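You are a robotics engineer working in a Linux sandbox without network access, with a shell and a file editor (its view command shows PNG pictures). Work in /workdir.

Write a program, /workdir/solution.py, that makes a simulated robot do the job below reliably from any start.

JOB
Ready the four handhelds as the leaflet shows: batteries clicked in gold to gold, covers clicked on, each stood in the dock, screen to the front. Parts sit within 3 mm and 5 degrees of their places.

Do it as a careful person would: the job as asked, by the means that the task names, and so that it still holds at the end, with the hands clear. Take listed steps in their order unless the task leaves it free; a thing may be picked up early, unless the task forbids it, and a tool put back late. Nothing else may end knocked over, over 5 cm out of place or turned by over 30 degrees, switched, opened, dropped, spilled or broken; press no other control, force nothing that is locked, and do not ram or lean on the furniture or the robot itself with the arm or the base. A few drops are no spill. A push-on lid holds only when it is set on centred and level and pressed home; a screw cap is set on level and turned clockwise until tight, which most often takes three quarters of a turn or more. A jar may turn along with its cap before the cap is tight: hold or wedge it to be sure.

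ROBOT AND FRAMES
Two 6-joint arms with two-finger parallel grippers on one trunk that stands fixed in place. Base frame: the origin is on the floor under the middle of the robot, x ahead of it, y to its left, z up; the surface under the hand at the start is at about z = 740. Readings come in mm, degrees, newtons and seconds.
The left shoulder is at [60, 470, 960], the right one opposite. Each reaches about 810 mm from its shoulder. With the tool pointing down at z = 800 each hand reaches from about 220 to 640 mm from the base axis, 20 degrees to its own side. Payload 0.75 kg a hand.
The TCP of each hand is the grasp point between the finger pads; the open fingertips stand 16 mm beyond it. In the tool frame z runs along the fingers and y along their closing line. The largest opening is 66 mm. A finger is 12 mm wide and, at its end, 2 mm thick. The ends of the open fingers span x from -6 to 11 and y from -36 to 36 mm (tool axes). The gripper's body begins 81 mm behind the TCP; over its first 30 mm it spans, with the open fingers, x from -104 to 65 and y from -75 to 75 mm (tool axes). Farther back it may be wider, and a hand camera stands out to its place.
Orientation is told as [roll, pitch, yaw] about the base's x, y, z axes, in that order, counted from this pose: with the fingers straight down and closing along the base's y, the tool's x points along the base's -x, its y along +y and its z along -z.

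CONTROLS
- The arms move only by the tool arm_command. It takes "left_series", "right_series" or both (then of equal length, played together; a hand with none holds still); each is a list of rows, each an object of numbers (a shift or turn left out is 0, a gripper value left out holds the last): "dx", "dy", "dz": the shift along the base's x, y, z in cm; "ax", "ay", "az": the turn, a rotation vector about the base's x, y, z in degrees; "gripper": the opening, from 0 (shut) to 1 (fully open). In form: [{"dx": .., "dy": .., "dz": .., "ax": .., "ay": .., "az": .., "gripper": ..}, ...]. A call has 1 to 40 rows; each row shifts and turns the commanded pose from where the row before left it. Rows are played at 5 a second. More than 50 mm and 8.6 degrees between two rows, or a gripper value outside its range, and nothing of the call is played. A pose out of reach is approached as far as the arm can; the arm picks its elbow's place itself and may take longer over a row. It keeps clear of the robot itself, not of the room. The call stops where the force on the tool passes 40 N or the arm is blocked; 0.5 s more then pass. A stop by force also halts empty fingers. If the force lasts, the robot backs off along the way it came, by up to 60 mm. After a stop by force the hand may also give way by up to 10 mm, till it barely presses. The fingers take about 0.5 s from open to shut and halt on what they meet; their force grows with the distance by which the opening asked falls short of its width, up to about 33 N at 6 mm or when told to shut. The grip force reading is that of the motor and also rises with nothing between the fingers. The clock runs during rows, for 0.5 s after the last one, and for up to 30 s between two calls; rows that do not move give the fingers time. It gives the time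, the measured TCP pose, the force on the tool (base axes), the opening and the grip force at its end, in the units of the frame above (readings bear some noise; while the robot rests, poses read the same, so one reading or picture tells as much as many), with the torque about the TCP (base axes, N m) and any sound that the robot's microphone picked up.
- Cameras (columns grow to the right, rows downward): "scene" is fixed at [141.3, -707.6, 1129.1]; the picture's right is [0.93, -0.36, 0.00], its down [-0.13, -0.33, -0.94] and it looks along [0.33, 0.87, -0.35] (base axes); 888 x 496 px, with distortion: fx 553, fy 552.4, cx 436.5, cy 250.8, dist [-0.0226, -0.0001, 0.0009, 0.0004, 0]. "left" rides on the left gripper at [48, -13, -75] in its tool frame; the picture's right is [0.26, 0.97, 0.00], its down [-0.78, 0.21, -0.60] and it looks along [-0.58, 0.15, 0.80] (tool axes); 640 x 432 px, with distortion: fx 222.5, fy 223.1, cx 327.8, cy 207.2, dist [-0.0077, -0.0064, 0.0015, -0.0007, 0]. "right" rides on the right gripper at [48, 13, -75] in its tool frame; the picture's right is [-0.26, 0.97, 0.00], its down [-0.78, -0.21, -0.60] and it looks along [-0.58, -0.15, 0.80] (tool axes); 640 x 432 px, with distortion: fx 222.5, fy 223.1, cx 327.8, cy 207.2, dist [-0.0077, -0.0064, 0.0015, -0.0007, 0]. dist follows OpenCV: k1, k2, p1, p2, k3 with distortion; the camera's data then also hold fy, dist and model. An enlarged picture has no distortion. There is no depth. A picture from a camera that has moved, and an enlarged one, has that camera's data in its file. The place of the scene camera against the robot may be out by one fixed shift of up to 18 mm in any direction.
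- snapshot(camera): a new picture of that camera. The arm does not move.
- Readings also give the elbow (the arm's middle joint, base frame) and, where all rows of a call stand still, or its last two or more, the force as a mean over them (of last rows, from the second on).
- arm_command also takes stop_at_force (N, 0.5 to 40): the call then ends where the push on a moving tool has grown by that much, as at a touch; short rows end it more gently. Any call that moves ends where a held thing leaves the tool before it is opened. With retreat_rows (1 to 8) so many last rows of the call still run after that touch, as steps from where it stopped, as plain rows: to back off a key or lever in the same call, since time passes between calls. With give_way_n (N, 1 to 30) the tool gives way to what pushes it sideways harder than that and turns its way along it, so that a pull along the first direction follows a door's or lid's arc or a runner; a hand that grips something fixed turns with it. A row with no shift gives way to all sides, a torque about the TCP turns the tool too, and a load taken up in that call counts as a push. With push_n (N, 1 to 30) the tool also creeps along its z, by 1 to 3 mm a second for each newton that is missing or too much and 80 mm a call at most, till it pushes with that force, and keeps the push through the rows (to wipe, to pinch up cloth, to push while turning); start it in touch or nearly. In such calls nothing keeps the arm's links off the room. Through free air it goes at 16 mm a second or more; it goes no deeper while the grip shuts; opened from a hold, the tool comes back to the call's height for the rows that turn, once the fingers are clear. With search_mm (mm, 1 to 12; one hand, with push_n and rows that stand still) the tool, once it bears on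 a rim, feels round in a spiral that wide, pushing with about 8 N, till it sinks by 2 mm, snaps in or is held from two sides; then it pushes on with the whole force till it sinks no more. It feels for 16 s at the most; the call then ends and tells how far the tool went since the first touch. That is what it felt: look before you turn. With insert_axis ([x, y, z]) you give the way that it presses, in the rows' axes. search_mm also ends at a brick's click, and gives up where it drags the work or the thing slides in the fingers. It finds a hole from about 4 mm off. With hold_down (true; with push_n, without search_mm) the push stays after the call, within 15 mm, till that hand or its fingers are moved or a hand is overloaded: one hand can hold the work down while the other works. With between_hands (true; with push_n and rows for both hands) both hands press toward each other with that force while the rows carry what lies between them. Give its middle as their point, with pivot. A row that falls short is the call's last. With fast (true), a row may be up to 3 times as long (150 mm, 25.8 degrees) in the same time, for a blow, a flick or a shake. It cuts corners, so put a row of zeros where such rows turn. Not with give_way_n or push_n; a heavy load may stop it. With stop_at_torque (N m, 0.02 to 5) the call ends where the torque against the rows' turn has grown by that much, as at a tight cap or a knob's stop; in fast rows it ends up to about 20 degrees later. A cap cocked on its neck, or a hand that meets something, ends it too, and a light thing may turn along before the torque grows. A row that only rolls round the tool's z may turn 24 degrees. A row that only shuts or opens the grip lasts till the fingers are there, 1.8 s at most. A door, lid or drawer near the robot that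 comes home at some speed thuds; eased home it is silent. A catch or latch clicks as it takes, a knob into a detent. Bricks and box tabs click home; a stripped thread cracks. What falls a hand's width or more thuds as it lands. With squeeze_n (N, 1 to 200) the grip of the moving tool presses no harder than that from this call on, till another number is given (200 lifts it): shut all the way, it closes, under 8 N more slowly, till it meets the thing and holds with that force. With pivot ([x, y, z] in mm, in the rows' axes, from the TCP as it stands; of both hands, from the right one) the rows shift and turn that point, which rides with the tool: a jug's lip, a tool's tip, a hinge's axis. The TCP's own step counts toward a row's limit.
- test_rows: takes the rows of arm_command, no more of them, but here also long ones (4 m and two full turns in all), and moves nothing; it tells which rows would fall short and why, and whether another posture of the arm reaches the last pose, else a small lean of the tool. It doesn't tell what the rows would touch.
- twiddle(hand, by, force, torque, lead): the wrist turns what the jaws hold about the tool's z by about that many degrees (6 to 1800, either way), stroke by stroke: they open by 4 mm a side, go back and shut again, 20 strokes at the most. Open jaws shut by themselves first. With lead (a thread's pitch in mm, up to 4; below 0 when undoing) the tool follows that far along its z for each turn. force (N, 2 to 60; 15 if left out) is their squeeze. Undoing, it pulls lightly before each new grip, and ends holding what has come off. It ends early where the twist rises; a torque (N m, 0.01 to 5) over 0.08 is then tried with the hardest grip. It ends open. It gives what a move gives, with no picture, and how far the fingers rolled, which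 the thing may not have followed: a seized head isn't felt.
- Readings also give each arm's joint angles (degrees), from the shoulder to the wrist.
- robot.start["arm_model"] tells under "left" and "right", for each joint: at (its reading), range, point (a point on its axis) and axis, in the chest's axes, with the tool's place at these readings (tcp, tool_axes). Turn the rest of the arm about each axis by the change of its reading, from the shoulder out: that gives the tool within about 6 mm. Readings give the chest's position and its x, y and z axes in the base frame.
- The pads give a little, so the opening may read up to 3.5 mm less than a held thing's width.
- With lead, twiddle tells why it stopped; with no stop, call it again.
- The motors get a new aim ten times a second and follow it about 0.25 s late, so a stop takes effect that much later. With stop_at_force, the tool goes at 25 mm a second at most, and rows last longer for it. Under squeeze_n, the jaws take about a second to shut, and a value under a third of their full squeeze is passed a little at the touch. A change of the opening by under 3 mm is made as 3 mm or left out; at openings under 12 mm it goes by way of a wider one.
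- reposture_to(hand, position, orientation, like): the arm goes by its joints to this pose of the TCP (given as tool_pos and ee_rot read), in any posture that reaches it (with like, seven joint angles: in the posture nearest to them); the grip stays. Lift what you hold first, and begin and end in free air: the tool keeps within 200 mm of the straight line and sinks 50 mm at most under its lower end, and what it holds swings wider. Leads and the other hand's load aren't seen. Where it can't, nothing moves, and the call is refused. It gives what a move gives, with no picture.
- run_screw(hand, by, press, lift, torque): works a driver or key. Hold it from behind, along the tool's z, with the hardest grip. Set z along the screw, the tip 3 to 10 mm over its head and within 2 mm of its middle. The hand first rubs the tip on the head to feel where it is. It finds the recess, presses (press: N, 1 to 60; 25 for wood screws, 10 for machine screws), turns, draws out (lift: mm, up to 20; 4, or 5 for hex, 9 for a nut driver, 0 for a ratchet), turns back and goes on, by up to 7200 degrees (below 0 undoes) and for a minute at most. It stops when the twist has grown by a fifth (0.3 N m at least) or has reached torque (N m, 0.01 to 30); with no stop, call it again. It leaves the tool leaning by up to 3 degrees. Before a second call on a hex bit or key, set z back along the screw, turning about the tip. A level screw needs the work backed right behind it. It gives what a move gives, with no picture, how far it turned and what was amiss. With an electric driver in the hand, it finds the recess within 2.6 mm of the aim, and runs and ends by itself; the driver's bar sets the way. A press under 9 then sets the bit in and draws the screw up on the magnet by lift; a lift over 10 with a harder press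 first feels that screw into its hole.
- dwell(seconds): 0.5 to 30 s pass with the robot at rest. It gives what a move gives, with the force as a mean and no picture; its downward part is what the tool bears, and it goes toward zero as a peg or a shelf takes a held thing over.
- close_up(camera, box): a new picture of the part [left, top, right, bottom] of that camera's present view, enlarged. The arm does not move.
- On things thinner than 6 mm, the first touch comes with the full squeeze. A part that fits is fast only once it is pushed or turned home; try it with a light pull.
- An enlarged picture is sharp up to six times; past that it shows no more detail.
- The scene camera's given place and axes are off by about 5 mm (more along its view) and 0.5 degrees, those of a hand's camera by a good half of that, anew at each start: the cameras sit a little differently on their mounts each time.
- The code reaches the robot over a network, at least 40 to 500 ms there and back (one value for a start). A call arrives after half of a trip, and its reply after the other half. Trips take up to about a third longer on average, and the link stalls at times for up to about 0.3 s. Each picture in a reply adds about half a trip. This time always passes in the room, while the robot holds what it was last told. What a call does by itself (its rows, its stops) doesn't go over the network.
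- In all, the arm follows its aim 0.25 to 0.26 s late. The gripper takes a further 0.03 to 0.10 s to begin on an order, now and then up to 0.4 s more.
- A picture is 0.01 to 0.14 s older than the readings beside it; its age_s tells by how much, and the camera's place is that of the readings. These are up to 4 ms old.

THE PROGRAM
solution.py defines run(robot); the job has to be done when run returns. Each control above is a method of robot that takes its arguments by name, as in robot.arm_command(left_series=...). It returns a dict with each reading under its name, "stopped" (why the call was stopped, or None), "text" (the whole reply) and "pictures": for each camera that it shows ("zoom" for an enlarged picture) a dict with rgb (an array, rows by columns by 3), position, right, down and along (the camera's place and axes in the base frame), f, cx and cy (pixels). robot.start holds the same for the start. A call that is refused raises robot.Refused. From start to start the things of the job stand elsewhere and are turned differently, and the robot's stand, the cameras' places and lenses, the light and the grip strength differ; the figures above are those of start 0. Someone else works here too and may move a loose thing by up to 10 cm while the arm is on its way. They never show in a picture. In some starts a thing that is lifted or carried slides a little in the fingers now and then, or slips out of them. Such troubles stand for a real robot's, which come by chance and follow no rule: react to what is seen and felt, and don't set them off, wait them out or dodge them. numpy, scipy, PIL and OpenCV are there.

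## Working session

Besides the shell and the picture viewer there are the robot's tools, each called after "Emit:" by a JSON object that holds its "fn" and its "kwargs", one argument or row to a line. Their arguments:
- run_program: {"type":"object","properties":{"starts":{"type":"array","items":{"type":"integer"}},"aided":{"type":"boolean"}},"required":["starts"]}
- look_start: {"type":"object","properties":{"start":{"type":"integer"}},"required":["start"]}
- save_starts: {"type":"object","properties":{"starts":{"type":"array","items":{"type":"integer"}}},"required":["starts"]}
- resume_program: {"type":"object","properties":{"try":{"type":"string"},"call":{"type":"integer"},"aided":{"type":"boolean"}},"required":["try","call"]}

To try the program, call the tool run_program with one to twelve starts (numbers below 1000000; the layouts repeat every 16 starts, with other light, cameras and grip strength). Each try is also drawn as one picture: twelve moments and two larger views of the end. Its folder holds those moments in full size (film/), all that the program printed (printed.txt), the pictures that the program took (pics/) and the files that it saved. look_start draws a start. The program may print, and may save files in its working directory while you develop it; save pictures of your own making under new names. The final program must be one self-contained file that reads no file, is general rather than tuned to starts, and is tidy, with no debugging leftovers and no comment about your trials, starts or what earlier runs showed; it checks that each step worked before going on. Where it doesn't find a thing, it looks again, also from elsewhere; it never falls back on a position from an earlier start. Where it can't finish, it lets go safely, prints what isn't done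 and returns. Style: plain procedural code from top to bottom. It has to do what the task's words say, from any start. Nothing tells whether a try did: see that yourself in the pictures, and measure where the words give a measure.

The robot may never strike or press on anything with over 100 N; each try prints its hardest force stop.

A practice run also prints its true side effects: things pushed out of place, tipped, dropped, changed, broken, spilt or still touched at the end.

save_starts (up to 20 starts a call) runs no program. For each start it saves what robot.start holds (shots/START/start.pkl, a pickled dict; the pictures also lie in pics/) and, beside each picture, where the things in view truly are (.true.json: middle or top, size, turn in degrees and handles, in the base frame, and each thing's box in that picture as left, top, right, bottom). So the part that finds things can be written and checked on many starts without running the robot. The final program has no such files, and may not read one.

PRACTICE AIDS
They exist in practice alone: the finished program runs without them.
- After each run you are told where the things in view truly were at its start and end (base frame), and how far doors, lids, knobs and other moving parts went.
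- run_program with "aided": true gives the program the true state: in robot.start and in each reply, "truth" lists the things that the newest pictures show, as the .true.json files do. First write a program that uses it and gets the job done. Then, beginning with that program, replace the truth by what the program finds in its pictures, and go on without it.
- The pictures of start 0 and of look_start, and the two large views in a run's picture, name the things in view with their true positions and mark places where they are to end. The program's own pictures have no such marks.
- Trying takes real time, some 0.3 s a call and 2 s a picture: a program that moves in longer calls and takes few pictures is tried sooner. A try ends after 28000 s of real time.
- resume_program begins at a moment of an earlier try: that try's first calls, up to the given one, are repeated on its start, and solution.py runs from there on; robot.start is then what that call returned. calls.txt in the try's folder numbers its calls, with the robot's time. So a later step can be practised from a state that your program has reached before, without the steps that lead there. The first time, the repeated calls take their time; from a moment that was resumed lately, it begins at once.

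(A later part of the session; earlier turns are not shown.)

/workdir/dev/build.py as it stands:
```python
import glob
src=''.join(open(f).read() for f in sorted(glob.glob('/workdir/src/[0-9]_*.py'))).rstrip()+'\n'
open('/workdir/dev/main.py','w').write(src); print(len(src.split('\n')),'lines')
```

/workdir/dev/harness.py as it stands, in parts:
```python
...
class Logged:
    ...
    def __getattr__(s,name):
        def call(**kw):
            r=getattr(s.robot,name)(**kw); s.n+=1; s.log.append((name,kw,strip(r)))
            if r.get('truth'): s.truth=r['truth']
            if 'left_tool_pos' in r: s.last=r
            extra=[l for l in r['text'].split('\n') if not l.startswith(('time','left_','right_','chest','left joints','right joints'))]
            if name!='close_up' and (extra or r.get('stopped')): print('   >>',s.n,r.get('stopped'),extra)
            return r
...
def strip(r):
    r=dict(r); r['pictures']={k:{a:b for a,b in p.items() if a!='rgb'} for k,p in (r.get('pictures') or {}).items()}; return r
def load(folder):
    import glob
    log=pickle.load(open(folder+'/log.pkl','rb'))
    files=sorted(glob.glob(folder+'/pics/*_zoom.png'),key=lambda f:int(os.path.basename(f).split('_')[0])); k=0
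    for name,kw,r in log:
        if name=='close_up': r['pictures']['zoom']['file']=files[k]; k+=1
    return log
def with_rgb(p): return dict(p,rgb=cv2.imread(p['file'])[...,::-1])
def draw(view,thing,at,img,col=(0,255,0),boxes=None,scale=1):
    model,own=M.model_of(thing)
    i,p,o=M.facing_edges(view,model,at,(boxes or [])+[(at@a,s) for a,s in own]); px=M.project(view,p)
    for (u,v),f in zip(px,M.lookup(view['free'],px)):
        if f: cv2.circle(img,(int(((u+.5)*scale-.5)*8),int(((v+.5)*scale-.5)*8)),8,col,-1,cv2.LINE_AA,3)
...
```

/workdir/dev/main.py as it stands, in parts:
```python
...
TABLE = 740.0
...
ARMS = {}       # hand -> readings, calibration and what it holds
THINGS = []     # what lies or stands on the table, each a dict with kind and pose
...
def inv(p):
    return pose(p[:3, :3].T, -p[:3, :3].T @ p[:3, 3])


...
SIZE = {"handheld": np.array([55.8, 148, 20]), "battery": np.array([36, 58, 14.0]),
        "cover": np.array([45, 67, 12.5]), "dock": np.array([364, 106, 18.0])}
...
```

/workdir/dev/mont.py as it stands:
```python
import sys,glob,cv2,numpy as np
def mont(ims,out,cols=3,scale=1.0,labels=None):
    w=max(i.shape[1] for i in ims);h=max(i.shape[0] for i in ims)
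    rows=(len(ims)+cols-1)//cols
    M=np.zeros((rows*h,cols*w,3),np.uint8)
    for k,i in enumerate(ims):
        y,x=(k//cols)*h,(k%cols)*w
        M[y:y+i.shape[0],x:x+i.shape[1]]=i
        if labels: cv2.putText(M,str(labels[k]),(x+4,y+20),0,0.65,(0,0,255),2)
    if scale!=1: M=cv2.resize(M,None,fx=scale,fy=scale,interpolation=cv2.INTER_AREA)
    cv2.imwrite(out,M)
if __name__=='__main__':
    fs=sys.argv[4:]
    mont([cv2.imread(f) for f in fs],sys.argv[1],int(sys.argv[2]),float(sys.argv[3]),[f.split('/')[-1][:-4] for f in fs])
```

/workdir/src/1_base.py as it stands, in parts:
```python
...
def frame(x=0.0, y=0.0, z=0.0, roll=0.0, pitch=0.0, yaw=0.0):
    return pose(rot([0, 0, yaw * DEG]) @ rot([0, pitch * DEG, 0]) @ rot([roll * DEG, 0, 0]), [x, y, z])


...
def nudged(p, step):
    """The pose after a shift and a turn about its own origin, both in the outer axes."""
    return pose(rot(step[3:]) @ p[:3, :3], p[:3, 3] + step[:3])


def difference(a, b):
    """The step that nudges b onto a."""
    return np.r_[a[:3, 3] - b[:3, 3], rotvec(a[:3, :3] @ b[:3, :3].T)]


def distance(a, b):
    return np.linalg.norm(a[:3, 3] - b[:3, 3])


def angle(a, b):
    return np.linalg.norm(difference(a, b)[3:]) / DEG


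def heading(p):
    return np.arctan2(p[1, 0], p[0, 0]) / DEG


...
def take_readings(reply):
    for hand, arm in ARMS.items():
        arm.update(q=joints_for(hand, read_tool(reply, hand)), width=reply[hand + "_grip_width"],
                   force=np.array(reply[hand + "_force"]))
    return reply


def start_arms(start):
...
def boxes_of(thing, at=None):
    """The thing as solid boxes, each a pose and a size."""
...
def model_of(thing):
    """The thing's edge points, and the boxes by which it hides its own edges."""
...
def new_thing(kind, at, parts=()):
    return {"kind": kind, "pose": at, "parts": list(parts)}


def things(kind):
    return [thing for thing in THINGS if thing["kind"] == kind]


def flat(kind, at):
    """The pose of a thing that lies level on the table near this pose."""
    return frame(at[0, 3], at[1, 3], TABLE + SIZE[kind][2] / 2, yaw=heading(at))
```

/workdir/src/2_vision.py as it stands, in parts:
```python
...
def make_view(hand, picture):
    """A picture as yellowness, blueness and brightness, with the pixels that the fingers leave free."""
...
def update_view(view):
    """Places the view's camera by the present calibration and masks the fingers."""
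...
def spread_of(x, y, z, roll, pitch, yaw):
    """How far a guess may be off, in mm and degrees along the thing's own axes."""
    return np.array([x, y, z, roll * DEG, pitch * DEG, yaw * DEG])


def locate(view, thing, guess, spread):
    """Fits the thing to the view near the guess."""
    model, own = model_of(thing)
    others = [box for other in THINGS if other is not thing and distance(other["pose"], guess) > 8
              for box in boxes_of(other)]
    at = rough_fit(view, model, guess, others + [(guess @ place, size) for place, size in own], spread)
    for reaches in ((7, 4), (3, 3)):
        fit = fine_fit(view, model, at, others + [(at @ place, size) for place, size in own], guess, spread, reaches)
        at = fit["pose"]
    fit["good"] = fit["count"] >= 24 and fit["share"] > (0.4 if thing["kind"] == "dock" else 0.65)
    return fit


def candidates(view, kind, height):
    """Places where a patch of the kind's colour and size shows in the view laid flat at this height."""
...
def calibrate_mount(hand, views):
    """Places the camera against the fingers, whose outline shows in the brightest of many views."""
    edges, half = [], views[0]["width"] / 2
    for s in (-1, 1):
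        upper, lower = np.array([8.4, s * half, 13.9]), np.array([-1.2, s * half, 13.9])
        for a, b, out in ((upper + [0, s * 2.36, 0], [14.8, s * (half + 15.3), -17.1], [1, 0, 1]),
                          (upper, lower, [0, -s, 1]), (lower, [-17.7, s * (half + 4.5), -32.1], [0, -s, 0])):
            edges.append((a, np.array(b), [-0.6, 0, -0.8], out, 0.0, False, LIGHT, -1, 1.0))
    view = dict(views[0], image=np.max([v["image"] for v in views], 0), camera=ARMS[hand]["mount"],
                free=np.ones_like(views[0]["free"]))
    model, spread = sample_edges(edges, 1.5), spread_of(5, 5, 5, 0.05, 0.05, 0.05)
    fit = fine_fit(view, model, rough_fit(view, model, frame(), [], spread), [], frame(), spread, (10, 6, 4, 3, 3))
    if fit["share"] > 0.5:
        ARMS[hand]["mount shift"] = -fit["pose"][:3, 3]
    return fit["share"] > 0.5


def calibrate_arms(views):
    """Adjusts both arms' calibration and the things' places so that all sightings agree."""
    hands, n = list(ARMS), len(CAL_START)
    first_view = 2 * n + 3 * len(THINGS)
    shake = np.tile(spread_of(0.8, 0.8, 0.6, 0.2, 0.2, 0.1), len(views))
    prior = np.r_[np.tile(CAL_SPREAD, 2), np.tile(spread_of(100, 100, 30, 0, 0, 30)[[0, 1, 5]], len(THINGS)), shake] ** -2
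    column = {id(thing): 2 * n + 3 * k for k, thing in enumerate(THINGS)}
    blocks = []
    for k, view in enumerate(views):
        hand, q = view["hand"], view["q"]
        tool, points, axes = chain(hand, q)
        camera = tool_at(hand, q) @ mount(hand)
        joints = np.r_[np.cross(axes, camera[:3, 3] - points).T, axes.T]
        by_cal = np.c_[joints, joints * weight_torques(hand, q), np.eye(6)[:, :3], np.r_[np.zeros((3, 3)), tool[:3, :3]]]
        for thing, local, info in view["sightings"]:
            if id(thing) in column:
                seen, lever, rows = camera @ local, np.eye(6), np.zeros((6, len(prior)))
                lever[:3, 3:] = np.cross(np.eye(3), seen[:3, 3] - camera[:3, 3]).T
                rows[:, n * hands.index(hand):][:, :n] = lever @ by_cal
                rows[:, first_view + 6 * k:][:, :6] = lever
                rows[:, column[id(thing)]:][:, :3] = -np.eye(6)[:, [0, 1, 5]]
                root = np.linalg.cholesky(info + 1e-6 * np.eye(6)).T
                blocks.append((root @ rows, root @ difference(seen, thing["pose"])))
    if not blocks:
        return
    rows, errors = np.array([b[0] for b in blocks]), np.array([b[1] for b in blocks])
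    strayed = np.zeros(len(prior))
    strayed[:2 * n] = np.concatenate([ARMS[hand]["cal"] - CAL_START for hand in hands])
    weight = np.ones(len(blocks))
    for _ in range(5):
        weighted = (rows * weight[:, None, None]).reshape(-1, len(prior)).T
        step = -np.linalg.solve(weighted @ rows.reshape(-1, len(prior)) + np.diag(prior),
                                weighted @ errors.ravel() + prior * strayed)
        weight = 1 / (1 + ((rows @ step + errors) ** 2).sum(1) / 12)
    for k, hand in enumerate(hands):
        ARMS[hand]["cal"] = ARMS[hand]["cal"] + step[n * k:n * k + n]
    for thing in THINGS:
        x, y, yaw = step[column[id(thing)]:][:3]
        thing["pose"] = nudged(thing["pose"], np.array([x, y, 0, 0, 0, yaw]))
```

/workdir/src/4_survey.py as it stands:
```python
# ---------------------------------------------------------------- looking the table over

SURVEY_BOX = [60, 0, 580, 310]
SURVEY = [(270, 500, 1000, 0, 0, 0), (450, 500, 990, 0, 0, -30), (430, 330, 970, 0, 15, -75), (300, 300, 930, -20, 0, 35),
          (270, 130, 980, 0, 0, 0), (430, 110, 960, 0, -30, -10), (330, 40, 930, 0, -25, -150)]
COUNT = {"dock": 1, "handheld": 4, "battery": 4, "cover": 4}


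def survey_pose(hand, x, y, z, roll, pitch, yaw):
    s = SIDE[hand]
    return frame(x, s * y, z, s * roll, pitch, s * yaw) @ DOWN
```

Emit:
{"fn": "run_program", "kwargs": {
  "starts": [0,3,8,10,12,13],
  "aided": true
}}

```text
start 0: the program ran to its end; ended at 52 s after 30 calls; force stops 0; side effects: none; picture: runs/017_start0/film.png
truly, at the start (base frame, mm): charging dock middle [588.0, 170.0, 771.0], turned 107.0 degrees; handheld middle [389.0, 276.0, 750.0], turned -90.0 degrees; handheld middle [365.0, 189.0, 750.0], turned -98.0 degrees; handheld middle [373.0, 78.0, 750.0], turned -81.0 degrees; handheld middle [351.0, -26.0, 750.0], turned -80.0 degrees; battery middle [681.0, 438.0, 747.0], turned -147.0 degrees; battery cover middle [340.0, -123.0, 746.0], turned 48.0 degrees; battery middle [568.0, 600.0, 747.0], turned 7.0 degrees; battery cover middle [356.0, -265.0, 746.0], turned -53.0 degrees; battery middle [402.0, 398.0, 747.0], turned -84.0 degrees; battery cover middle [504.0, -151.0, 746.0], turned -159.0 degrees; battery middle [356.0, 622.0, 747.0], turned 168.0 degrees; battery cover middle [598.0, -190.0, 746.0], turned -91.0 degrees
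truly, at the end (base frame, mm): charging dock middle [588.0, 170.0, 771.0], turned 107.0 degrees; handheld middle [389.0, 276.0, 750.0], turned -90.0 degrees; handheld middle [365.0, 189.0, 750.0], turned -98.0 degrees; handheld middle [373.0, 78.0, 750.0], turned -81.0 degrees; handheld middle [351.0, -26.0, 750.0], turned -80.0 degrees; battery middle [681.0, 438.0, 747.0], turned -147.0 degrees; battery cover middle [340.0, -123.0, 746.0], turned 48.0 degrees; battery middle [568.0, 600.0, 747.0], turned 7.0 degrees; battery cover middle [356.0, -265.0, 746.0], turned -53.0 degrees; battery middle [402.0, 398.0, 747.0], turned -84.0 degrees; battery cover middle [504.0, -151.0, 746.0], turned -159.0 degrees; battery middle [356.0, 622.0, 747.0], turned 168.0 degrees; battery cover middle [598.0, -190.0, 746.0], turned -91.0 degrees
left (270, 500, 1000, 0, 0, 0) [ 1.5 -2.1 -0.1 -0.1  0.3 -0.1]
left (450, 500, 990, 0, 0, -30) [-2.4  0.6  0.1  0.2 -0.1  0.6]
left (430, 330, 970, 0, 15, -75) [-0.  -0.3  0.1  0.  -0.3  0.3]
left (300, 300, 930, -20, 0, 35) [ 1.9 -0.1 -0.8  0.3  0.4 -0. ]
left (270, 130, 980, 0, 0, 0) [ 0.3  2.8  0.8 -0.2  0.   0.1]
left (430, 110, 960, 0, -30, -10) [-3.2  2.2  1.9 -0.1  0.6  0.1]
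left (330, 40, 930, 0, -25, -150) [-1.5 -2.2  3.5  0.1 -0.5  0.1]
right (270, 500, 1000, 0, 0, 0) [ 2.2  1.  -2.3 -0.2  0.1 -0.1]
right (450, 500, 990, 0, 0, -30) [-1.9 -1.  -1.6 -0.2 -0.  -0.5]
right (430, 330, 970, 0, 15, -75) [-1.2  0.4 -0.8 -0.  -0.4 -0.4]
right (300, 300, 930, -20, 0, 35) [ 1.1 -0.8 -2.6 -0.4  0.3  0. ]
right (270, 130, 980, 0, 0, 0) [-0.1 -2.2  0.  -0.1  0.3  0.1]
right (430, 110, 960, 0, -30, -10) [-3.4  0.4  1.5 -0.1  0.3 -0.4]
right (330, 40, 930, 0, -25, -150) [-0.8  0.7  3.1 -0.1 -0.8 -0.2]

start 3: the program ran to its end; ended at 52 s after 30 calls; force stops 0; side effects: none; picture: runs/017_start3/film.png
truly, at the start (base frame, mm): charging dock middle [534.0, -3.0, 771.0], turned -93.0 degrees; handheld middle [306.0, 141.0, 750.0], turned -61.0 degrees; handheld middle [339.0, 21.0, 750.0], turned -96.0 degrees; handheld middle [322.0, -69.0, 750.0], turned -87.0 degrees; handheld middle [354.0, -158.0, 750.0], turned 87.0 degrees; battery middle [283.0, 270.0, 747.0], turned 81.0 degrees; battery cover middle [269.0, -293.0, 746.0], turned 106.0 degrees; battery middle [345.0, 492.0, 747.0], turned -159.0 degrees; battery cover middle [340.0, -395.0, 746.0], turned -75.0 degrees; battery middle [559.0, 463.0, 747.0], turned 93.0 degrees; battery cover middle [522.0, -251.0, 746.0], turned -77.0 degrees; battery middle [429.0, 273.0, 747.0], turned 137.0 degrees; battery cover middle [431.0, -325.0, 746.0], turned -84.0 degrees
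truly, at the end (base frame, mm): charging dock middle [534.0, -3.0, 771.0], turned -93.0 degrees; handheld middle [306.0, 141.0, 750.0], turned -61.0 degrees; handheld middle [339.0, 21.0, 750.0], turned -96.0 degrees; handheld middle [322.0, -69.0, 750.0], turned -87.0 degrees; handheld middle [354.0, -158.0, 750.0], turned 87.0 degrees; battery middle [283.0, 270.0, 747.0], turned 81.0 degrees; battery cover middle [269.0, -293.0, 746.0], turned 106.0 degrees; battery middle [345.0, 492.0, 747.0], turned -159.0 degrees; battery cover middle [340.0, -395.0, 746.0], turned -75.0 degrees; battery middle [559.0, 463.0, 747.0], turned 93.0 degrees; battery cover middle [522.0, -251.0, 746.0], turned -77.0 degrees; battery middle [429.0, 273.0, 747.0], turned 137.0 degrees; battery cover middle [431.0, -325.0, 746.0], turned -84.0 degrees; leaflet middle [743.0, -56.0, 873.0], turned -94.0 degrees
left (270, 500, 1000, 0, 0, 0) [ 1.1 -2.7 -1.3  0.1  0.3  0. ]
left (450, 500, 990, 0, 0, -30) [-4.6  1.2 -2.2  0.1  0.2  0.8]
left (430, 330, 970, 0, 15, -75) [-2.9  0.2  0.7 -0.  -0.2  0.5]
left (300, 300, 930, -20, 0, 35) [ 3.5  0.  -2.2  0.4  0.5 -0.2]
left (270, 130, 980, 0, 0, 0) [-1.8  1.1 -0.3  0.1  0.3 -0.1]
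left (430, 110, 960, 0, -30, -10) [-3.7  0.3  2.4 -0.1  0.1 -0. ]
left (330, 40, 930, 0, -25, -150) [-3.9  0.   3.1  0.  -0.5  0. ]
right (270, 500, 1000, 0, 0, 0) [ 4.   1.9 -4.1 -0.2 -0.1  0.1]
right (450, 500, 990, 0, 0, -30) [-3.  -1.9 -1.  -0.3  0.  -0.6]
right (430, 330, 970, 0, 15, -75) [-1.1 -1.6  1.4  0.5 -0.3 -0.2]
right (300, 300, 930, -20, 0, 35) [ 3.3 -0.8 -1.2 -0.5  0.4  0.2]
right (270, 130, 980, 0, 0, 0) [-3.5 -2.3 -0.3  0.1  0.1  0.1]
right (430, 110, 960, 0, -30, -10) [-3.8 -1.2  1.2  0.2  0.4 -0.3]
right (330, 40, 930, 0, -25, -150) [-0.6 -0.5  3.8  0.1 -0.6 -0.1]

start 8: the program ran to its end; ended at 46 s after 30 calls; force stops 0; side effects: none; picture: runs/017_start8/film.png
truly, at the start (base frame, mm): charging dock middle [475.0, -6.0, 771.0], turned -95.0 degrees; handheld middle [299.0, 232.0, 750.0], turned -97.0 degrees; handheld middle [272.0, 91.0, 750.0], turned -70.0 degrees; handheld middle [312.0, -35.0, 750.0], turned -88.0 degrees; handheld middle [264.0, -143.0, 750.0], turned -87.0 degrees; battery middle [316.0, 324.0, 747.0], turned -142.0 degrees; battery cover middle [242.0, -241.0, 746.0], turned -91.0 degrees; battery middle [205.0, 376.0, 747.0], turned 37.0 degrees; battery cover middle [265.0, -356.0, 746.0], turned -100.0 degrees; battery middle [516.0, 252.0, 747.0], turned -174.0 degrees; battery cover middle [416.0, -252.0, 746.0], turned -101.0 degrees; battery middle [409.0, 533.0, 747.0], turned 56.0 degrees; battery cover middle [391.0, -364.0, 746.0], turned -114.0 degrees; leaflet middle [704.0, 92.0, 873.0], turned -84.0 degrees
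truly, at the end (base frame, mm): charging dock middle [475.0, -6.0, 771.0], turned -95.0 degrees; handheld middle [299.0, 232.0, 750.0], turned -97.0 degrees; handheld middle [272.0, 91.0, 750.0], turned -70.0 degrees; handheld middle [312.0, -35.0, 750.0], turned -88.0 degrees; handheld middle [264.0, -143.0, 750.0], turned -87.0 degrees; battery middle [316.0, 324.0, 747.0], turned -142.0 degrees; battery cover middle [242.0, -241.0, 746.0], turned -91.0 degrees; battery middle [205.0, 376.0, 747.0], turned 37.0 degrees; battery cover middle [265.0, -356.0, 746.0], turned -100.0 degrees; battery middle [516.0, 252.0, 747.0], turned -174.0 degrees; battery cover middle [416.0, -252.0, 746.0], turned -101.0 degrees; battery middle [409.0, 533.0, 747.0], turned 56.0 degrees; leaflet middle [704.0, 92.0, 873.0], turned -84.0 degrees
left (270, 500, 1000, 0, 0, 0) [ 4.3 -3.4 -4.3 -0.   0.5  0. ]
left (450, 500, 990, 0, 0, -30) [-2.3  0.8 -1.9  0.4 -0.1  0.6]
left (430, 330, 970, 0, 15, -75) [-1.3  1.3 -2.  -0.1 -0.5  0.7]
left (300, 300, 930, -20, 0, 35) [ 2.5  0.1 -3.2  0.3  0.5 -0. ]
left (270, 130, 980, 0, 0, 0) [-0.4  2.6  0.1 -0.3  0.4  0.1]
left (430, 110, 960, 0, -30, -10) [-3.9  1.9  0.2 -0.1  0.4  0.4]
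left (330, 40, 930, 0, -25, -150) [ 0.   0.7  1.7  0.1 -0.9  0.2]
right (270, 500, 1000, 0, 0, 0) [ 3.3 -0.2 -1.  -0.2 -0.2  0.1]
right (450, 500, 990, 0, 0, -30) [-3.3 -0.2 -1.4 -0.2  0.2 -0.4]
right (430, 330, 970, 0, 15, -75) [-0.7 -1.6  1.3  0.2 -0.2 -0.4]
right (300, 300, 930, -20, 0, 35) [ 2.2 -1.3 -1.4 -0.2  0.1  0.3]
right (270, 130, 980, 0, 0, 0) [ 0.5 -2.4  2.3  0.1 -0.  -0.1]
right (430, 110, 960, 0, -30, -10) [-3.8 -1.   3.2 -0.2  0.2 -0.1]
right (330, 40, 930, 0, -25, -150) [-2.9 -2.1  3.4  0.2 -0.6 -0. ]

start 10: the program ran to its end; ended at 46 s after 30 calls; force stops 0; side effects: none; picture: runs/017_start10/film.png
truly, at the start (base frame, mm): charging dock middle [517.0, -97.0, 771.0], turned -84.0 degrees; handheld middle [308.0, 69.0, 750.0], turned -88.0 degrees; handheld middle [350.0, -38.0, 750.0], turned -81.0 degrees; handheld middle [351.0, -133.0, 750.0], turned -88.0 degrees; handheld middle [298.0, -214.0, 750.0], turned -85.0 degrees; battery middle [384.0, 371.0, 747.0], turned 3.0 degrees; battery cover middle [289.0, -296.0, 746.0], turned -102.0 degrees; battery middle [617.0, 251.0, 747.0], turned -15.0 degrees; battery cover middle [322.0, -388.0, 746.0], turned -107.0 degrees; battery middle [433.0, 176.0, 747.0], turned -137.0 degrees; battery cover middle [570.0, -354.0, 746.0], turned -79.0 degrees; battery middle [271.0, 200.0, 747.0], turned 156.0 degrees; battery cover middle [471.0, -484.0, 746.0], turned -105.0 degrees; leaflet middle [756.0, -180.0, 873.0], turned -94.0 degrees
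truly, at the end (base frame, mm): charging dock middle [517.0, -97.0, 771.0], turned -84.0 degrees; handheld middle [308.0, 69.0, 750.0], turned -88.0 degrees; handheld middle [350.0, -38.0, 750.0], turned -81.0 degrees; handheld middle [351.0, -133.0, 750.0], turned -88.0 degrees; handheld middle [298.0, -214.0, 750.0], turned -85.0 degrees; battery middle [384.0, 371.0, 747.0], turned 3.0 degrees; battery cover middle [289.0, -296.0, 746.0], turned -102.0 degrees; battery middle [617.0, 251.0, 747.0], turned -15.0 degrees; battery cover middle [322.0, -388.0, 746.0], turned -107.0 degrees; battery middle [433.0, 176.0, 747.0], turned -137.0 degrees; battery cover middle [570.0, -354.0, 746.0], turned -79.0 degrees; battery middle [271.0, 200.0, 747.0], turned 156.0 degrees; battery cover middle [471.0, -484.0, 746.0], turned -105.0 degrees
left (270, 500, 1000, 0, 0, 0) [ 2.2 -3.2 -2.3  0.2  0.4 -0.1]
left (450, 500, 990, 0, 0, -30) [-4.6  1.4 -1.8  0.4 -0.   0.8]
left (430, 330, 970, 0, 15, -75) [-2.7  2.2 -0.9 -0.1 -0.4  0.6]
left (300, 300, 930, -20, 0, 35) [ 2.6  0.6 -3.2  0.3  0.5 -0.2]
left (270, 130, 980, 0, 0, 0) [-0.2  3.7 -1.7 -0.1  0.1 -0.1]
left (430, 110, 960, 0, -30, -10) [-3.6  1.8  0.   0.2  0.4  0.2]
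left (330, 40, 930, 0, -25, -150) [-3.1  2.1  1.  -0.  -0.9 -0.1]
right (270, 500, 1000, 0, 0, 0) [ 2.9  1.6 -1.4 -0.1  0.  -0.1]
right (450, 500, 990, 0, 0, -30) [-4.8 -1.8 -1.  -0.1  0.  -0.8]
right (430, 330, 970, 0, 15, -75) [-2.5 -1.7  0.5 -0.1 -0.5 -0.6]
right (300, 300, 930, -20, 0, 35) [ 3.  -0.5 -2.  -0.2  0.3  0.2]
right (270, 130, 980, 0, 0, 0) [-0.9 -2.3 -0.5  0.1  0.   0. ]
right (430, 110, 960, 0, -30, -10) [-4.7 -1.1  0.1  0.1  0.7 -0.6]
right (330, 40, 930, 0, -25, -150) [-2.4 -2.6  2.7  0.  -1.  -0.2]

start 12: the program ran to its end; ended at 50 s after 30 calls; force stops 0; side effects: none; picture: runs/017_start12/film.png
truly, at the start (base frame, mm): charging dock middle [643.0, 102.0, 771.0], turned -102.0 degrees; handheld middle [432.0, 270.0, 750.0], turned -80.0 degrees; handheld middle [450.0, 170.0, 750.0], turned -80.0 degrees; handheld middle [428.0, 69.0, 750.0], turned -90.0 degrees; handheld middle [411.0, -49.0, 750.0], turned -114.0 degrees; battery middle [460.0, 608.0, 747.0], turned 71.0 degrees; battery cover middle [419.0, -161.0, 746.0], turned -94.0 degrees; battery middle [360.0, 589.0, 747.0], turned 50.0 degrees; battery cover middle [428.0, -270.0, 746.0], turned -110.0 degrees; battery middle [675.0, 344.0, 747.0], turned -107.0 degrees; battery cover middle [643.0, -180.0, 746.0], turned 38.0 degrees; battery middle [558.0, 417.0, 747.0], turned 23.0 degrees; battery cover middle [622.0, -276.0, 746.0], turned -66.0 degrees
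truly, at the end (base frame, mm): charging dock middle [643.0, 102.0, 771.0], turned -102.0 degrees; handheld middle [432.0, 270.0, 750.0], turned -80.0 degrees; handheld middle [450.0, 170.0, 750.0], turned -80.0 degrees; handheld middle [428.0, 69.0, 750.0], turned -90.0 degrees; handheld middle [411.0, -49.0, 750.0], turned -114.0 degrees; battery middle [460.0, 608.0, 747.0], turned 71.0 degrees; battery cover middle [419.0, -161.0, 746.0], turned -94.0 degrees; battery middle [360.0, 589.0, 747.0], turned 50.0 degrees; battery cover middle [428.0, -270.0, 746.0], turned -110.0 degrees; battery middle [675.0, 344.0, 747.0], turned -107.0 degrees; battery cover middle [643.0, -180.0, 746.0], turned 38.0 degrees; battery middle [558.0, 417.0, 747.0], turned 23.0 degrees; battery cover middle [622.0, -276.0, 746.0], turned -66.0 degrees
left (270, 500, 1000, 0, 0, 0) [-0.8 -1.3 -0.6  0.2  0.2 -0.1]
left (450, 500, 990, 0, 0, -30) [-2.5  1.5 -0.   0.1  0.2  0.8]
left (430, 330, 970, 0, 15, -75) [-3.   1.9  1.1 -0.3 -0.6  0.3]
left (300, 300, 930, -20, 0, 35) [ 2.5  0.6 -1.9  0.2  0.4 -0.3]
left (270, 130, 980, 0, 0, 0) [-0.4 -0.2  1.  -0.2  0.2  0.2]
left (430, 110, 960, 0, -30, -10) [-5.1  1.3  2.1 -0.4  0.2  0.1]
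left (330, 40, 930, 0, -25, -150) [-3.4  0.6  2.8 -0.1 -0.6  0.2]
right (270, 500, 1000, 0, 0, 0) [ 1.2  3.5 -2.2  0.   0.  -0.1]
right (450, 500, 990, 0, 0, -30) [-4.2 -0.1 -1.2 -0.1 -0.3 -0.8]
right (430, 330, 970, 0, 15, -75) [-0.5  0.7  0.6  0.1 -0.4 -0.3]
right (300, 300, 930, -20, 0, 35) [ 1.2 -0.3 -2.8 -0.6  0.3  0.1]
right (270, 130, 980, 0, 0, 0) [ 0.4 -1.8  1.6  0.1  0.2  0. ]
right (430, 110, 960, 0, -30, -10) [-0.7 -1.4  1.4  0.1  0.5 -0.4]
right (330, 40, 930, 0, -25, -150) [-1.8 -0.   2.5 -0.1 -0.8 -0.1]

start 13: the program ran to its end; ended at 45 s after 30 calls; force stops 0; side effects: none; picture: runs/017_start13/film.png
truly, at the start (base frame, mm): charging dock middle [593.0, -52.0, 771.0], turned -94.0 degrees; handheld middle [377.0, 164.0, 750.0], turned -93.0 degrees; handheld middle [392.0, 33.0, 750.0], turned 91.0 degrees; handheld middle [396.0, -72.0, 750.0], turned -89.0 degrees; handheld middle [375.0, -183.0, 750.0], turned -73.0 degrees; battery middle [406.0, 411.0, 747.0], turned -113.0 degrees; battery cover middle [329.0, -302.0, 746.0], turned -15.0 degrees; battery middle [323.0, 402.0, 747.0], turned -155.0 degrees; battery cover middle [382.0, -438.0, 746.0], turned -83.0 degrees; battery middle [386.0, 246.0, 747.0], turned 170.0 degrees; battery cover middle [524.0, -287.0, 746.0], turned -85.0 degrees; battery middle [618.0, 336.0, 747.0], turned -3.0 degrees; battery cover middle [595.0, -394.0, 746.0], turned -112.0 degrees
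truly, at the end (base frame, mm): charging dock middle [593.0, -52.0, 771.0], turned -94.0 degrees; handheld middle [377.0, 164.0, 750.0], turned -93.0 degrees; handheld middle [392.0, 33.0, 750.0], turned 91.0 degrees; handheld middle [396.0, -72.0, 750.0], turned -89.0 degrees; handheld middle [375.0, -183.0, 750.0], turned -73.0 degrees; battery middle [406.0, 411.0, 747.0], turned -113.0 degrees; battery cover middle [329.0, -302.0, 746.0], turned -15.0 degrees; battery middle [323.0, 402.0, 747.0], turned -155.0 degrees; battery cover middle [382.0, -438.0, 746.0], turned -83.0 degrees; battery middle [386.0, 246.0, 747.0], turned 170.0 degrees; battery cover middle [524.0, -287.0, 746.0], turned -85.0 degrees; battery middle [618.0, 336.0, 747.0], turned -3.0 degrees; battery cover middle [595.0, -394.0, 746.0], turned -112.0 degrees
left (270, 500, 1000, 0, 0, 0) [ 2.1  0.5 -2.1  0.   0.3 -0.1]
left (450, 500, 990, 0, 0, -30) [-1.8 -3.6 -2.5  0.4  0.   0.5]
left (430, 330, 970, 0, 15, -75) [-2.6 -2.7 -4.7  0.  -0.5  0.3]
left (300, 300, 930, -20, 0, 35) [ 2.1  1.  -5.1  0.3  0.5 -0.2]
left (270, 130, 980, 0, 0, 0) [-1.7  2.  -2.2  0.   0.4  0. ]
left (430, 110, 960, 0, -30, -10) [-7.7  4.3  0.9 -0.   0.5  0.2]
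left (330, 40, 930, 0, -25, -150) [-2.5  1.6  2.3 -0.  -1.   0.2]
right (270, 500, 1000, 0, 0, 0) [ 5.6  4.4  3.1 -0.1 -0.1  0.1]
right (450, 500, 990, 0, 0, -30) [-4.5 -1.8 -0.7 -0.2 -0.  -0.6]
right (430, 330, 970, 0, 15, -75) [-0.4 -0.8  1.2 -0.  -0.2 -0.2]
right (300, 300, 930, -20, 0, 35) [ 1.3 -0.1 -1.2 -0.2  0.3  0.4]
right (270, 130, 980, 0, 0, 0) [ 0.2 -4.1 -1.3  0.1  0.1 -0.1]
right (430, 110, 960, 0, -30, -10) [-4.5 -3.5 -0.7  0.1  0.6 -0.5]
right (330, 40, 930, 0, -25, -150) [-0.9  0.1  1.9 -0.1 -0.7 -0. ]
```

```bash
cd /workdir && python3 dev/mont.py /tmp/m.png 4 0.72 runs/017_start0/pics/*_zoom.png
```

```text
(no output)
```

View /tmp/m.png

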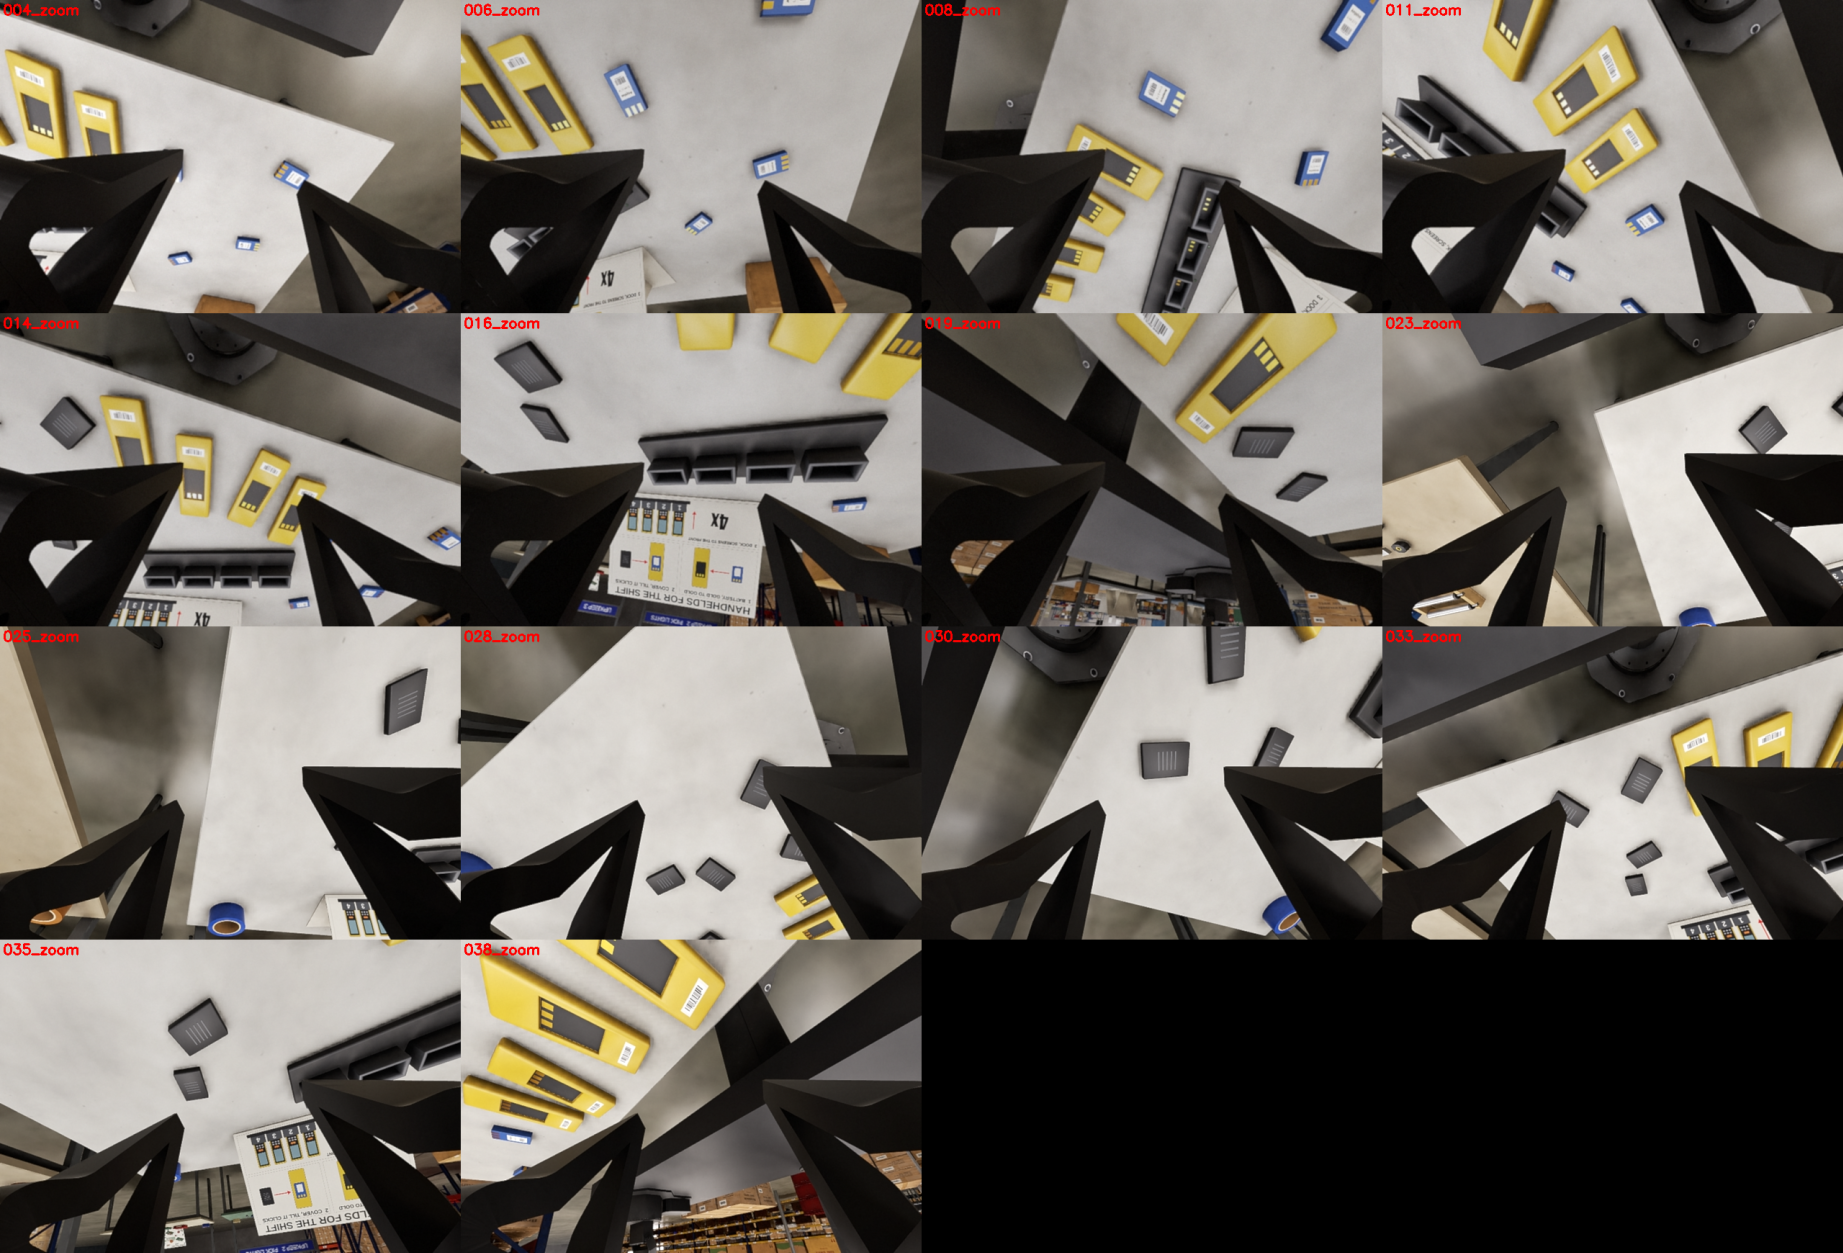

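```bash
cd /workdir && python3 - <<'E'
s=open('src/2_vision.py').read()
s=s.replace('''def locate(view, thing, guess, spread):
    """Fits the thing to the view near the guess."""
    model, own = model_of(thing)
    others = [box for other in THINGS if other is not thing and distance(other["pose"], guess) > 8
              for box in boxes_of(other)]
''','''def locate(view, thing, guess, spread):
    """Fits the thing to the view near the guess."""
    model, own = model_of(thing)
    others = [box for other in THINGS if other is not thing and distance(other["pose"], guess) > 8
              for box in boxes_of(other)]
''')
s=s.replace('''        for thing, local, info in view["sightings"]:
            if id(thing) in column:
                seen, lever, rows = camera @ local, np.eye(6), np.zeros((6, len(prior)))
                lever[:3, 3:] = np.cross(np.eye(3), seen[:3, 3] - camera[:3, 3]).T
                rows[:, n * hands.index(hand):][:, :n] = lever @ by_cal
                rows[:, first_view + 6 * k:][:, :6] = lever
                rows[:, column[id(thing)]:][:, :3] = -np.eye(6)[:, [0, 1, 5]]
                root = np.linalg.cholesky(info + 1e-6 * np.eye(6)).T
                blocks.append((root @ rows, root @ difference(seen, thing["pose"])))
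''','''        for sighting in view["sightings"]:
            thing, seen, lever, rows = sighting["thing"], camera @ sighting["local"], np.eye(6), np.zeros((6, len(prior)))
            lever[:3, 3:] = np.cross(np.eye(3), seen[:3, 3] - camera[:3, 3]).T
            rows[:, n * hands.index(hand):][:, :n] = lever @ by_cal
            rows[:, first_view + 6 * k:][:, :6] = lever
            rows[:, column[id(thing)]:][:, :3] = -np.eye(6)[:, [0, 1, 5]]
            root = np.linalg.cholesky(sighting["info"] + 1e-6 * np.eye(6)).T
            blocks.append((root @ rows, root @ difference(seen, thing["pose"])))
''')
s=s.replace('''        thing["pose"] = nudged(thing["pose"], np.array([x, y, 0, 0, 0, yaw]))
''','''        thing["pose"] = nudged(thing["pose"], np.array([x, y, 0, 0, 0, yaw]))
    for view in views:
        update_view(view)
''')
open('src/2_vision.py','w').write(s)
E
cat >> src/4_survey.py <<'E'
def sight(view, spread):
    """Fits the models, either way round, to every likely patch of the view."""
    view["sightings"] = []
    for kind in COUNT:
        for guess in candidates(view, kind, TABLE + SIZE[kind][2]):
            fits = [locate(view, new_thing(kind, guess), guess @ frame(yaw=turn), spread * (2 if kind == "dock" else 1))
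                    for turn in ((0,) if kind == "cover" else (0, 180))]
            fit = max(fits, key=lambda f: f["count"] * f["share"])
            if fit["good"]:
                view["sightings"].append(dict(fit, kind=kind, local=inv(view["camera"]) @ fit["pose"]))


def gather(views, radius):
    """Makes one thing of the sightings that lie within the radius of a better one."""
    THINGS.clear()
    for view, sighting in sorted([(v, s) for v in views for s in v["sightings"]], key=lambda pair: pair[1]["doubt"]):
        kind, seen = sighting["kind"], flat(sighting["kind"], view["camera"] @ sighting["local"])
        near = [thing for thing in things(kind) if distance(thing["pose"], seen) < radius]
        if not near:
            THINGS.append(dict(new_thing(kind, seen), support=0))
        thing = sighting["thing"] = min(near or THINGS[-1:], key=lambda t: distance(t["pose"], seen))
        thing["support"] += sighting["count"] * sighting["share"]
        if angle(thing["pose"], seen) > 90:
            sighting["local"] = sighting["local"] @ frame(yaw=180)


E
python3 dev/build.py; cat > dev/s1.py <<'E'
from harness import *
folder=sys.argv[1]; s=int(folder.split('start')[1]); L=pickle.load(open('/workdir/dev/layouts.pkl','rb'))[s%16]
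NAME={'handheld':'handheld','battery':'battery','cover':'battery cover','dock':'charging dock'}
log=load(folder); M.start_arms(log[0][2]); views=[]; files=[]
for name,kw,r in log[1:]:
    if name=='close_up': views.append(M.make_view(kw['camera'],with_rgb(r['pictures']['zoom']))); files.append(r['pictures']['zoom']['file'])
    else: M.take_readings(r)
for h in M.SIDE: print(h,M.calibrate_mount(h,[v for v in views if v['hand']==h]),M.ARMS[h]['mount shift'])
def report(full=True):
    for t in M.THINGS:
        c=min([x for x in L if x['name']==NAME[t['kind']]],key=lambda x:np.hypot(*(np.array(x['centre'][:2])-t['pose'][:2,3])))
        ss=[x for v in views for x in v['sightings'] if x['thing'] is t]
        m=180 if t['kind']=='cover' else 360
        if full: print('  ',t['kind'],t['pose'][:2,3],'err',t['pose'][:2,3]-c['centre'][:2],'%.1f'%((M.heading(t['pose'])-c['yaw']+m/2)%m-m/2),'sup %.0f'%t['support'],['%d/%.2f'%(x['count'],x['share']) for x in ss])
    for h in M.SIDE: c=M.ARMS[h]['cal']; print(h,c[:6]/M.DEG,c[6:12]/M.DEG*10,c[12:15],c[15:]/M.DEG*10)
t0=time.time()
for v in views: M.update_view(v); M.sight(v,M.spread_of(6,6,10,2.5,2.5,6))
print('sight',time.time()-t0,[len(v['sightings']) for v in views])
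for radius in (0,35,30): M.gather(views,radius); M.calibrate_arms(views)
M.THINGS.clear()
for v in views: M.sight(v,M.spread_of(5,5,1.5,.5,.5,6))
for radius in (25,25): M.gather(views,radius); M.calibrate_arms(views)
print('all',time.time()-t0,[len(v['sightings']) for v in views]); report()
if len(sys.argv)>2:
    ims=[]
    for v,f in zip(views,files):
        im=cv2.imread(f); im[~v['free']]//=2
        for x in v['sightings']: draw(v,x['thing'],v['camera']@x['local'],im)
        cv2.imwrite('/tmp/v%02d.png'%len(ims),im); ims.append(im)
E
cd dev; python3 s1.py ../runs/017_start0 1; python3 s1.py ../runs/017_start3
```

```text
791 lines
left True [-1.5 -1.5 -0.9]
right True [-4.6 -3.4 -1.3]
sight 9.948674201965332 [4, 4, 5, 3, 6, 1, 2, 1, 1, 6, 1, 4, 3, 4]
all 19.979946851730347 [3, 5, 4, 3, 6, 2, 2, 1, 1, 4, 2, 2, 3, 2]
   handheld [374.5  77.9] err [ 1.5 -0.1] -0.1 sup 370 ['183/0.94', '48/0.67', '180/0.92']
   dock [590.3 170.2] err [2.3 0.2] 0.5 sup 408 ['178/0.55', '212/0.70', '192/0.61', '77/0.57']
   handheld [352.1 -27.2] err [ 1.1 -1.2] -0.2 sup 109 ['132/0.82']
   handheld [366.5 189.7] err [1.5 0.7] -0.3 sup 695 ['149/0.94', '107/0.88', '167/0.90', '168/0.90', '169/0.94']
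   handheld [390.6 277.9] err [1.6 1.9] -0.1 sup 551 ['162/0.91', '160/0.90', '189/0.79', '131/0.83']
   battery [403.7 399.6] err [1.7 1.6] -0.3 sup 241 ['106/0.87', '102/0.84', '88/0.72']
   cover [ 359.1 -267.1] err [ 3.1 -2.1] 0.0 sup 486 ['136/0.96', '132/0.85', '88/1.00', '156/1.00']
   cover [ 340.8 -122.8] err [0.8 0.2] -0.1 sup 320 ['107/0.69', '119/0.76', '156/1.00']
   cover [ 507.3 -155.6] err [ 3.3 -4.6] -0.6 sup 373 ['115/0.74', '147/0.94', '153/0.98']
   battery [570.9 603.5] err [2.9 3.5] 0.8 sup 65 ['89/0.73']
   battery [357.8 623.2] err [1.8 1.2] -0.2 sup 156 ['88/0.83', '98/0.84']
   cover [ 601.  -195.2] err [ 3.  -5.2] -0.6 sup 204 ['129/0.83', '123/0.79']
   battery [684.9 439.5] err [3.9 1.5] 0.4 sup 112 ['84/0.69', '81/0.66']
   dock [194.4 475.7] err [-393.6  305.7] -16.4 sup 48 ['116/0.41']
   dock [ 590.2 -578.1] err [   2.2 -748.1] -107.2 sup 74 ['90/0.82']
   dock [ 541.6 -574.6] err [ -46.4 -744.6] -106.7 sup 61 ['85/0.72']
left [-0.3  0.1  0.1  1.1 -0.7  0.6] [ 0.  -0.3 -1.3 -3.8 -4.1  0. ] [-3.   3.5 -1.3] [-0.9  0.4  0.5]
right [-1.2  0.4 -1.1  2.5  2.1 -0.1] [ 0.   0.  -1.5 -3.4 -4.   0. ] [ 3.  -3.4 -5. ] [ 1.8 -2.3 -1.6]
left True [-3.5  1.9 -2.6]
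right True [ 2.  -2.9 -0.7]
sight 9.588885068893433 [3, 3, 3, 3, 7, 2, 4, 3, 2, 5, 4, 6, 2, 4]
all 19.287015199661255 [3, 2, 4, 4, 7, 1, 4, 3, 2, 4, 4, 5, 2, 3]
   dock [537.4  -3.1] err [ 3.4 -0.1] -0.4 sup 345 ['259/0.72', '239/0.67']
   handheld [341.8  22.8] err [2.8 1.8] 0.3 sup 170 ['120/0.73', '121/0.68']
   handheld [324.7 -68. ] err [2.7 1. ] 0.5 sup 466 ['150/0.97', '168/0.91', '183/0.91']
   handheld [ 357.4 -157.1] err [3.4 0.9] -0.2 sup 533 ['89/0.91', '174/0.92', '148/0.89', '193/0.83']
   handheld [307.7 142.8] err [1.7 1.8] -0.3 sup 337 ['209/0.88', '168/0.91']
   cover [ 271.3 -293.2] err [ 2.3 -0.2] 0.2 sup 504 ['130/0.83', '149/0.96', '150/1.00', '127/0.81']
   battery [285.  271.5] err [2.  1.5] 0.5 sup 329 ['106/0.87', '51/0.71', '114/0.93', '107/0.88']
   cover [ 342.3 -394.7] err [2.3 0.3] -0.1 sup 475 ['131/0.94', '134/0.86', '156/1.00', '112/0.72']
   battery [346.2 493.3] err [1.2 1.3] 0.3 sup 249 ['112/0.92', '91/0.88', '90/0.74']
   cover [ 433.3 -324.5] err [2.3 0.5] -0.3 sup 358 ['115/0.84', '152/0.97', '133/0.85']
   battery [430.7 273.9] err [1.7 0.9] 0.3 sup 360 ['113/0.93', '107/0.88', '96/0.90', '96/0.79']
   dock [149.7  37.6] err [-384.3   40.6] 3.7 sup 48 ['110/0.43']
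   battery [560.  463.6] err [1.  0.6] 0.1 sup 358 ['110/0.90', '111/0.91', '105/0.86', '91/0.75']
   cover [ 525.5 -251.5] err [ 3.5 -0.5] -0.4 sup 199 ['129/0.83', '120/0.77']
   dock [531.9 -75.7] err [ -2.1 -72.7] -0.1 sup 38 ['82/0.47']
   dock [151.9 255.4] err [-382.1  258.4] -176.8 sup 53 ['95/0.56']
   dock [535.6  72.6] err [ 1.6 75.6] 179.4 sup 51 ['76/0.67']
   dock [536.7  40.9] err [ 2.7 43.9] -2.0 sup 59 ['116/0.51']
   dock [ 149.5 -295.8] err [-384.5 -292.8] -176.9 sup 35 ['84/0.42']
   dock [ 616.9 -724.6] err [  82.9 -721.6] 93.4 sup 48 ['98/0.49']
left [ 0.5 -0.3  0.7 -2.1 -0.7  1.3] [ 0.   0.  -1.  -2.2 -3.9 -0. ] [ 0.2 -1.5 -1.9] [ 0.6 -1.  -0.1]
right [ 0.6  0.2 -0.2 -1.6  0.2  1.1] [ 0.  -0.  -1.2 -2.6 -4.1  0. ] [-0.2  1.5 -0.8] [ 1.4  0.1 -0.9]
```

```bash
cd /workdir && cat > dev/s2.py <<'E'
exec(open('/workdir/dev/s1.py').read().split("if len(sys.argv)>2")[0].replace("report()\n","\n"))
d=max(M.things('dock'),key=lambda t:t['support']); M.THINGS[:]=[t for t in M.THINGS if t['kind']!='dock']+[d]
k=0
for v,f in zip(views,files):
    fit=M.locate(v,d,d['pose'],M.spread_of(2,2,1,.3,.3,.3))
    if fit['count']>60:
        print(f,fit['count'],fit['share'])
        im=cv2.imread(f); im=(255*(im/255.)**.6).astype(np.uint8); im=cv2.resize(im,None,fx=2,fy=2,interpolation=cv2.INTER_CUBIC); draw(v,d,fit['pose'],im,scale=2); cv2.imwrite('/tmp/d%d.png'%k,im); k+=1
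E
cd dev; rm -f /tmp/d?.png; python3 s2.py ../runs/017_start8 | tail -8; python3 mont.py /tmp/m.png 2 0.8 /tmp/d[0-3].png
```

```text
../runs/017_start8/pics/008_zoom.png 138 0.5307692307692308
../runs/017_start8/pics/011_zoom.png 124 0.8
../runs/017_start8/pics/013_zoom.png 103 0.6645161290322581
../runs/017_start8/pics/015_zoom.png 244 0.7416413373860182
../runs/017_start8/pics/026_zoom.png 170 0.6614785992217899
../runs/017_start8/pics/029_zoom.png 155 0.842391304347826
../runs/017_start8/pics/031_zoom.png 150 0.8522727272727273
../runs/017_start8/pics/033_zoom.png 223 0.6597633136094675
```

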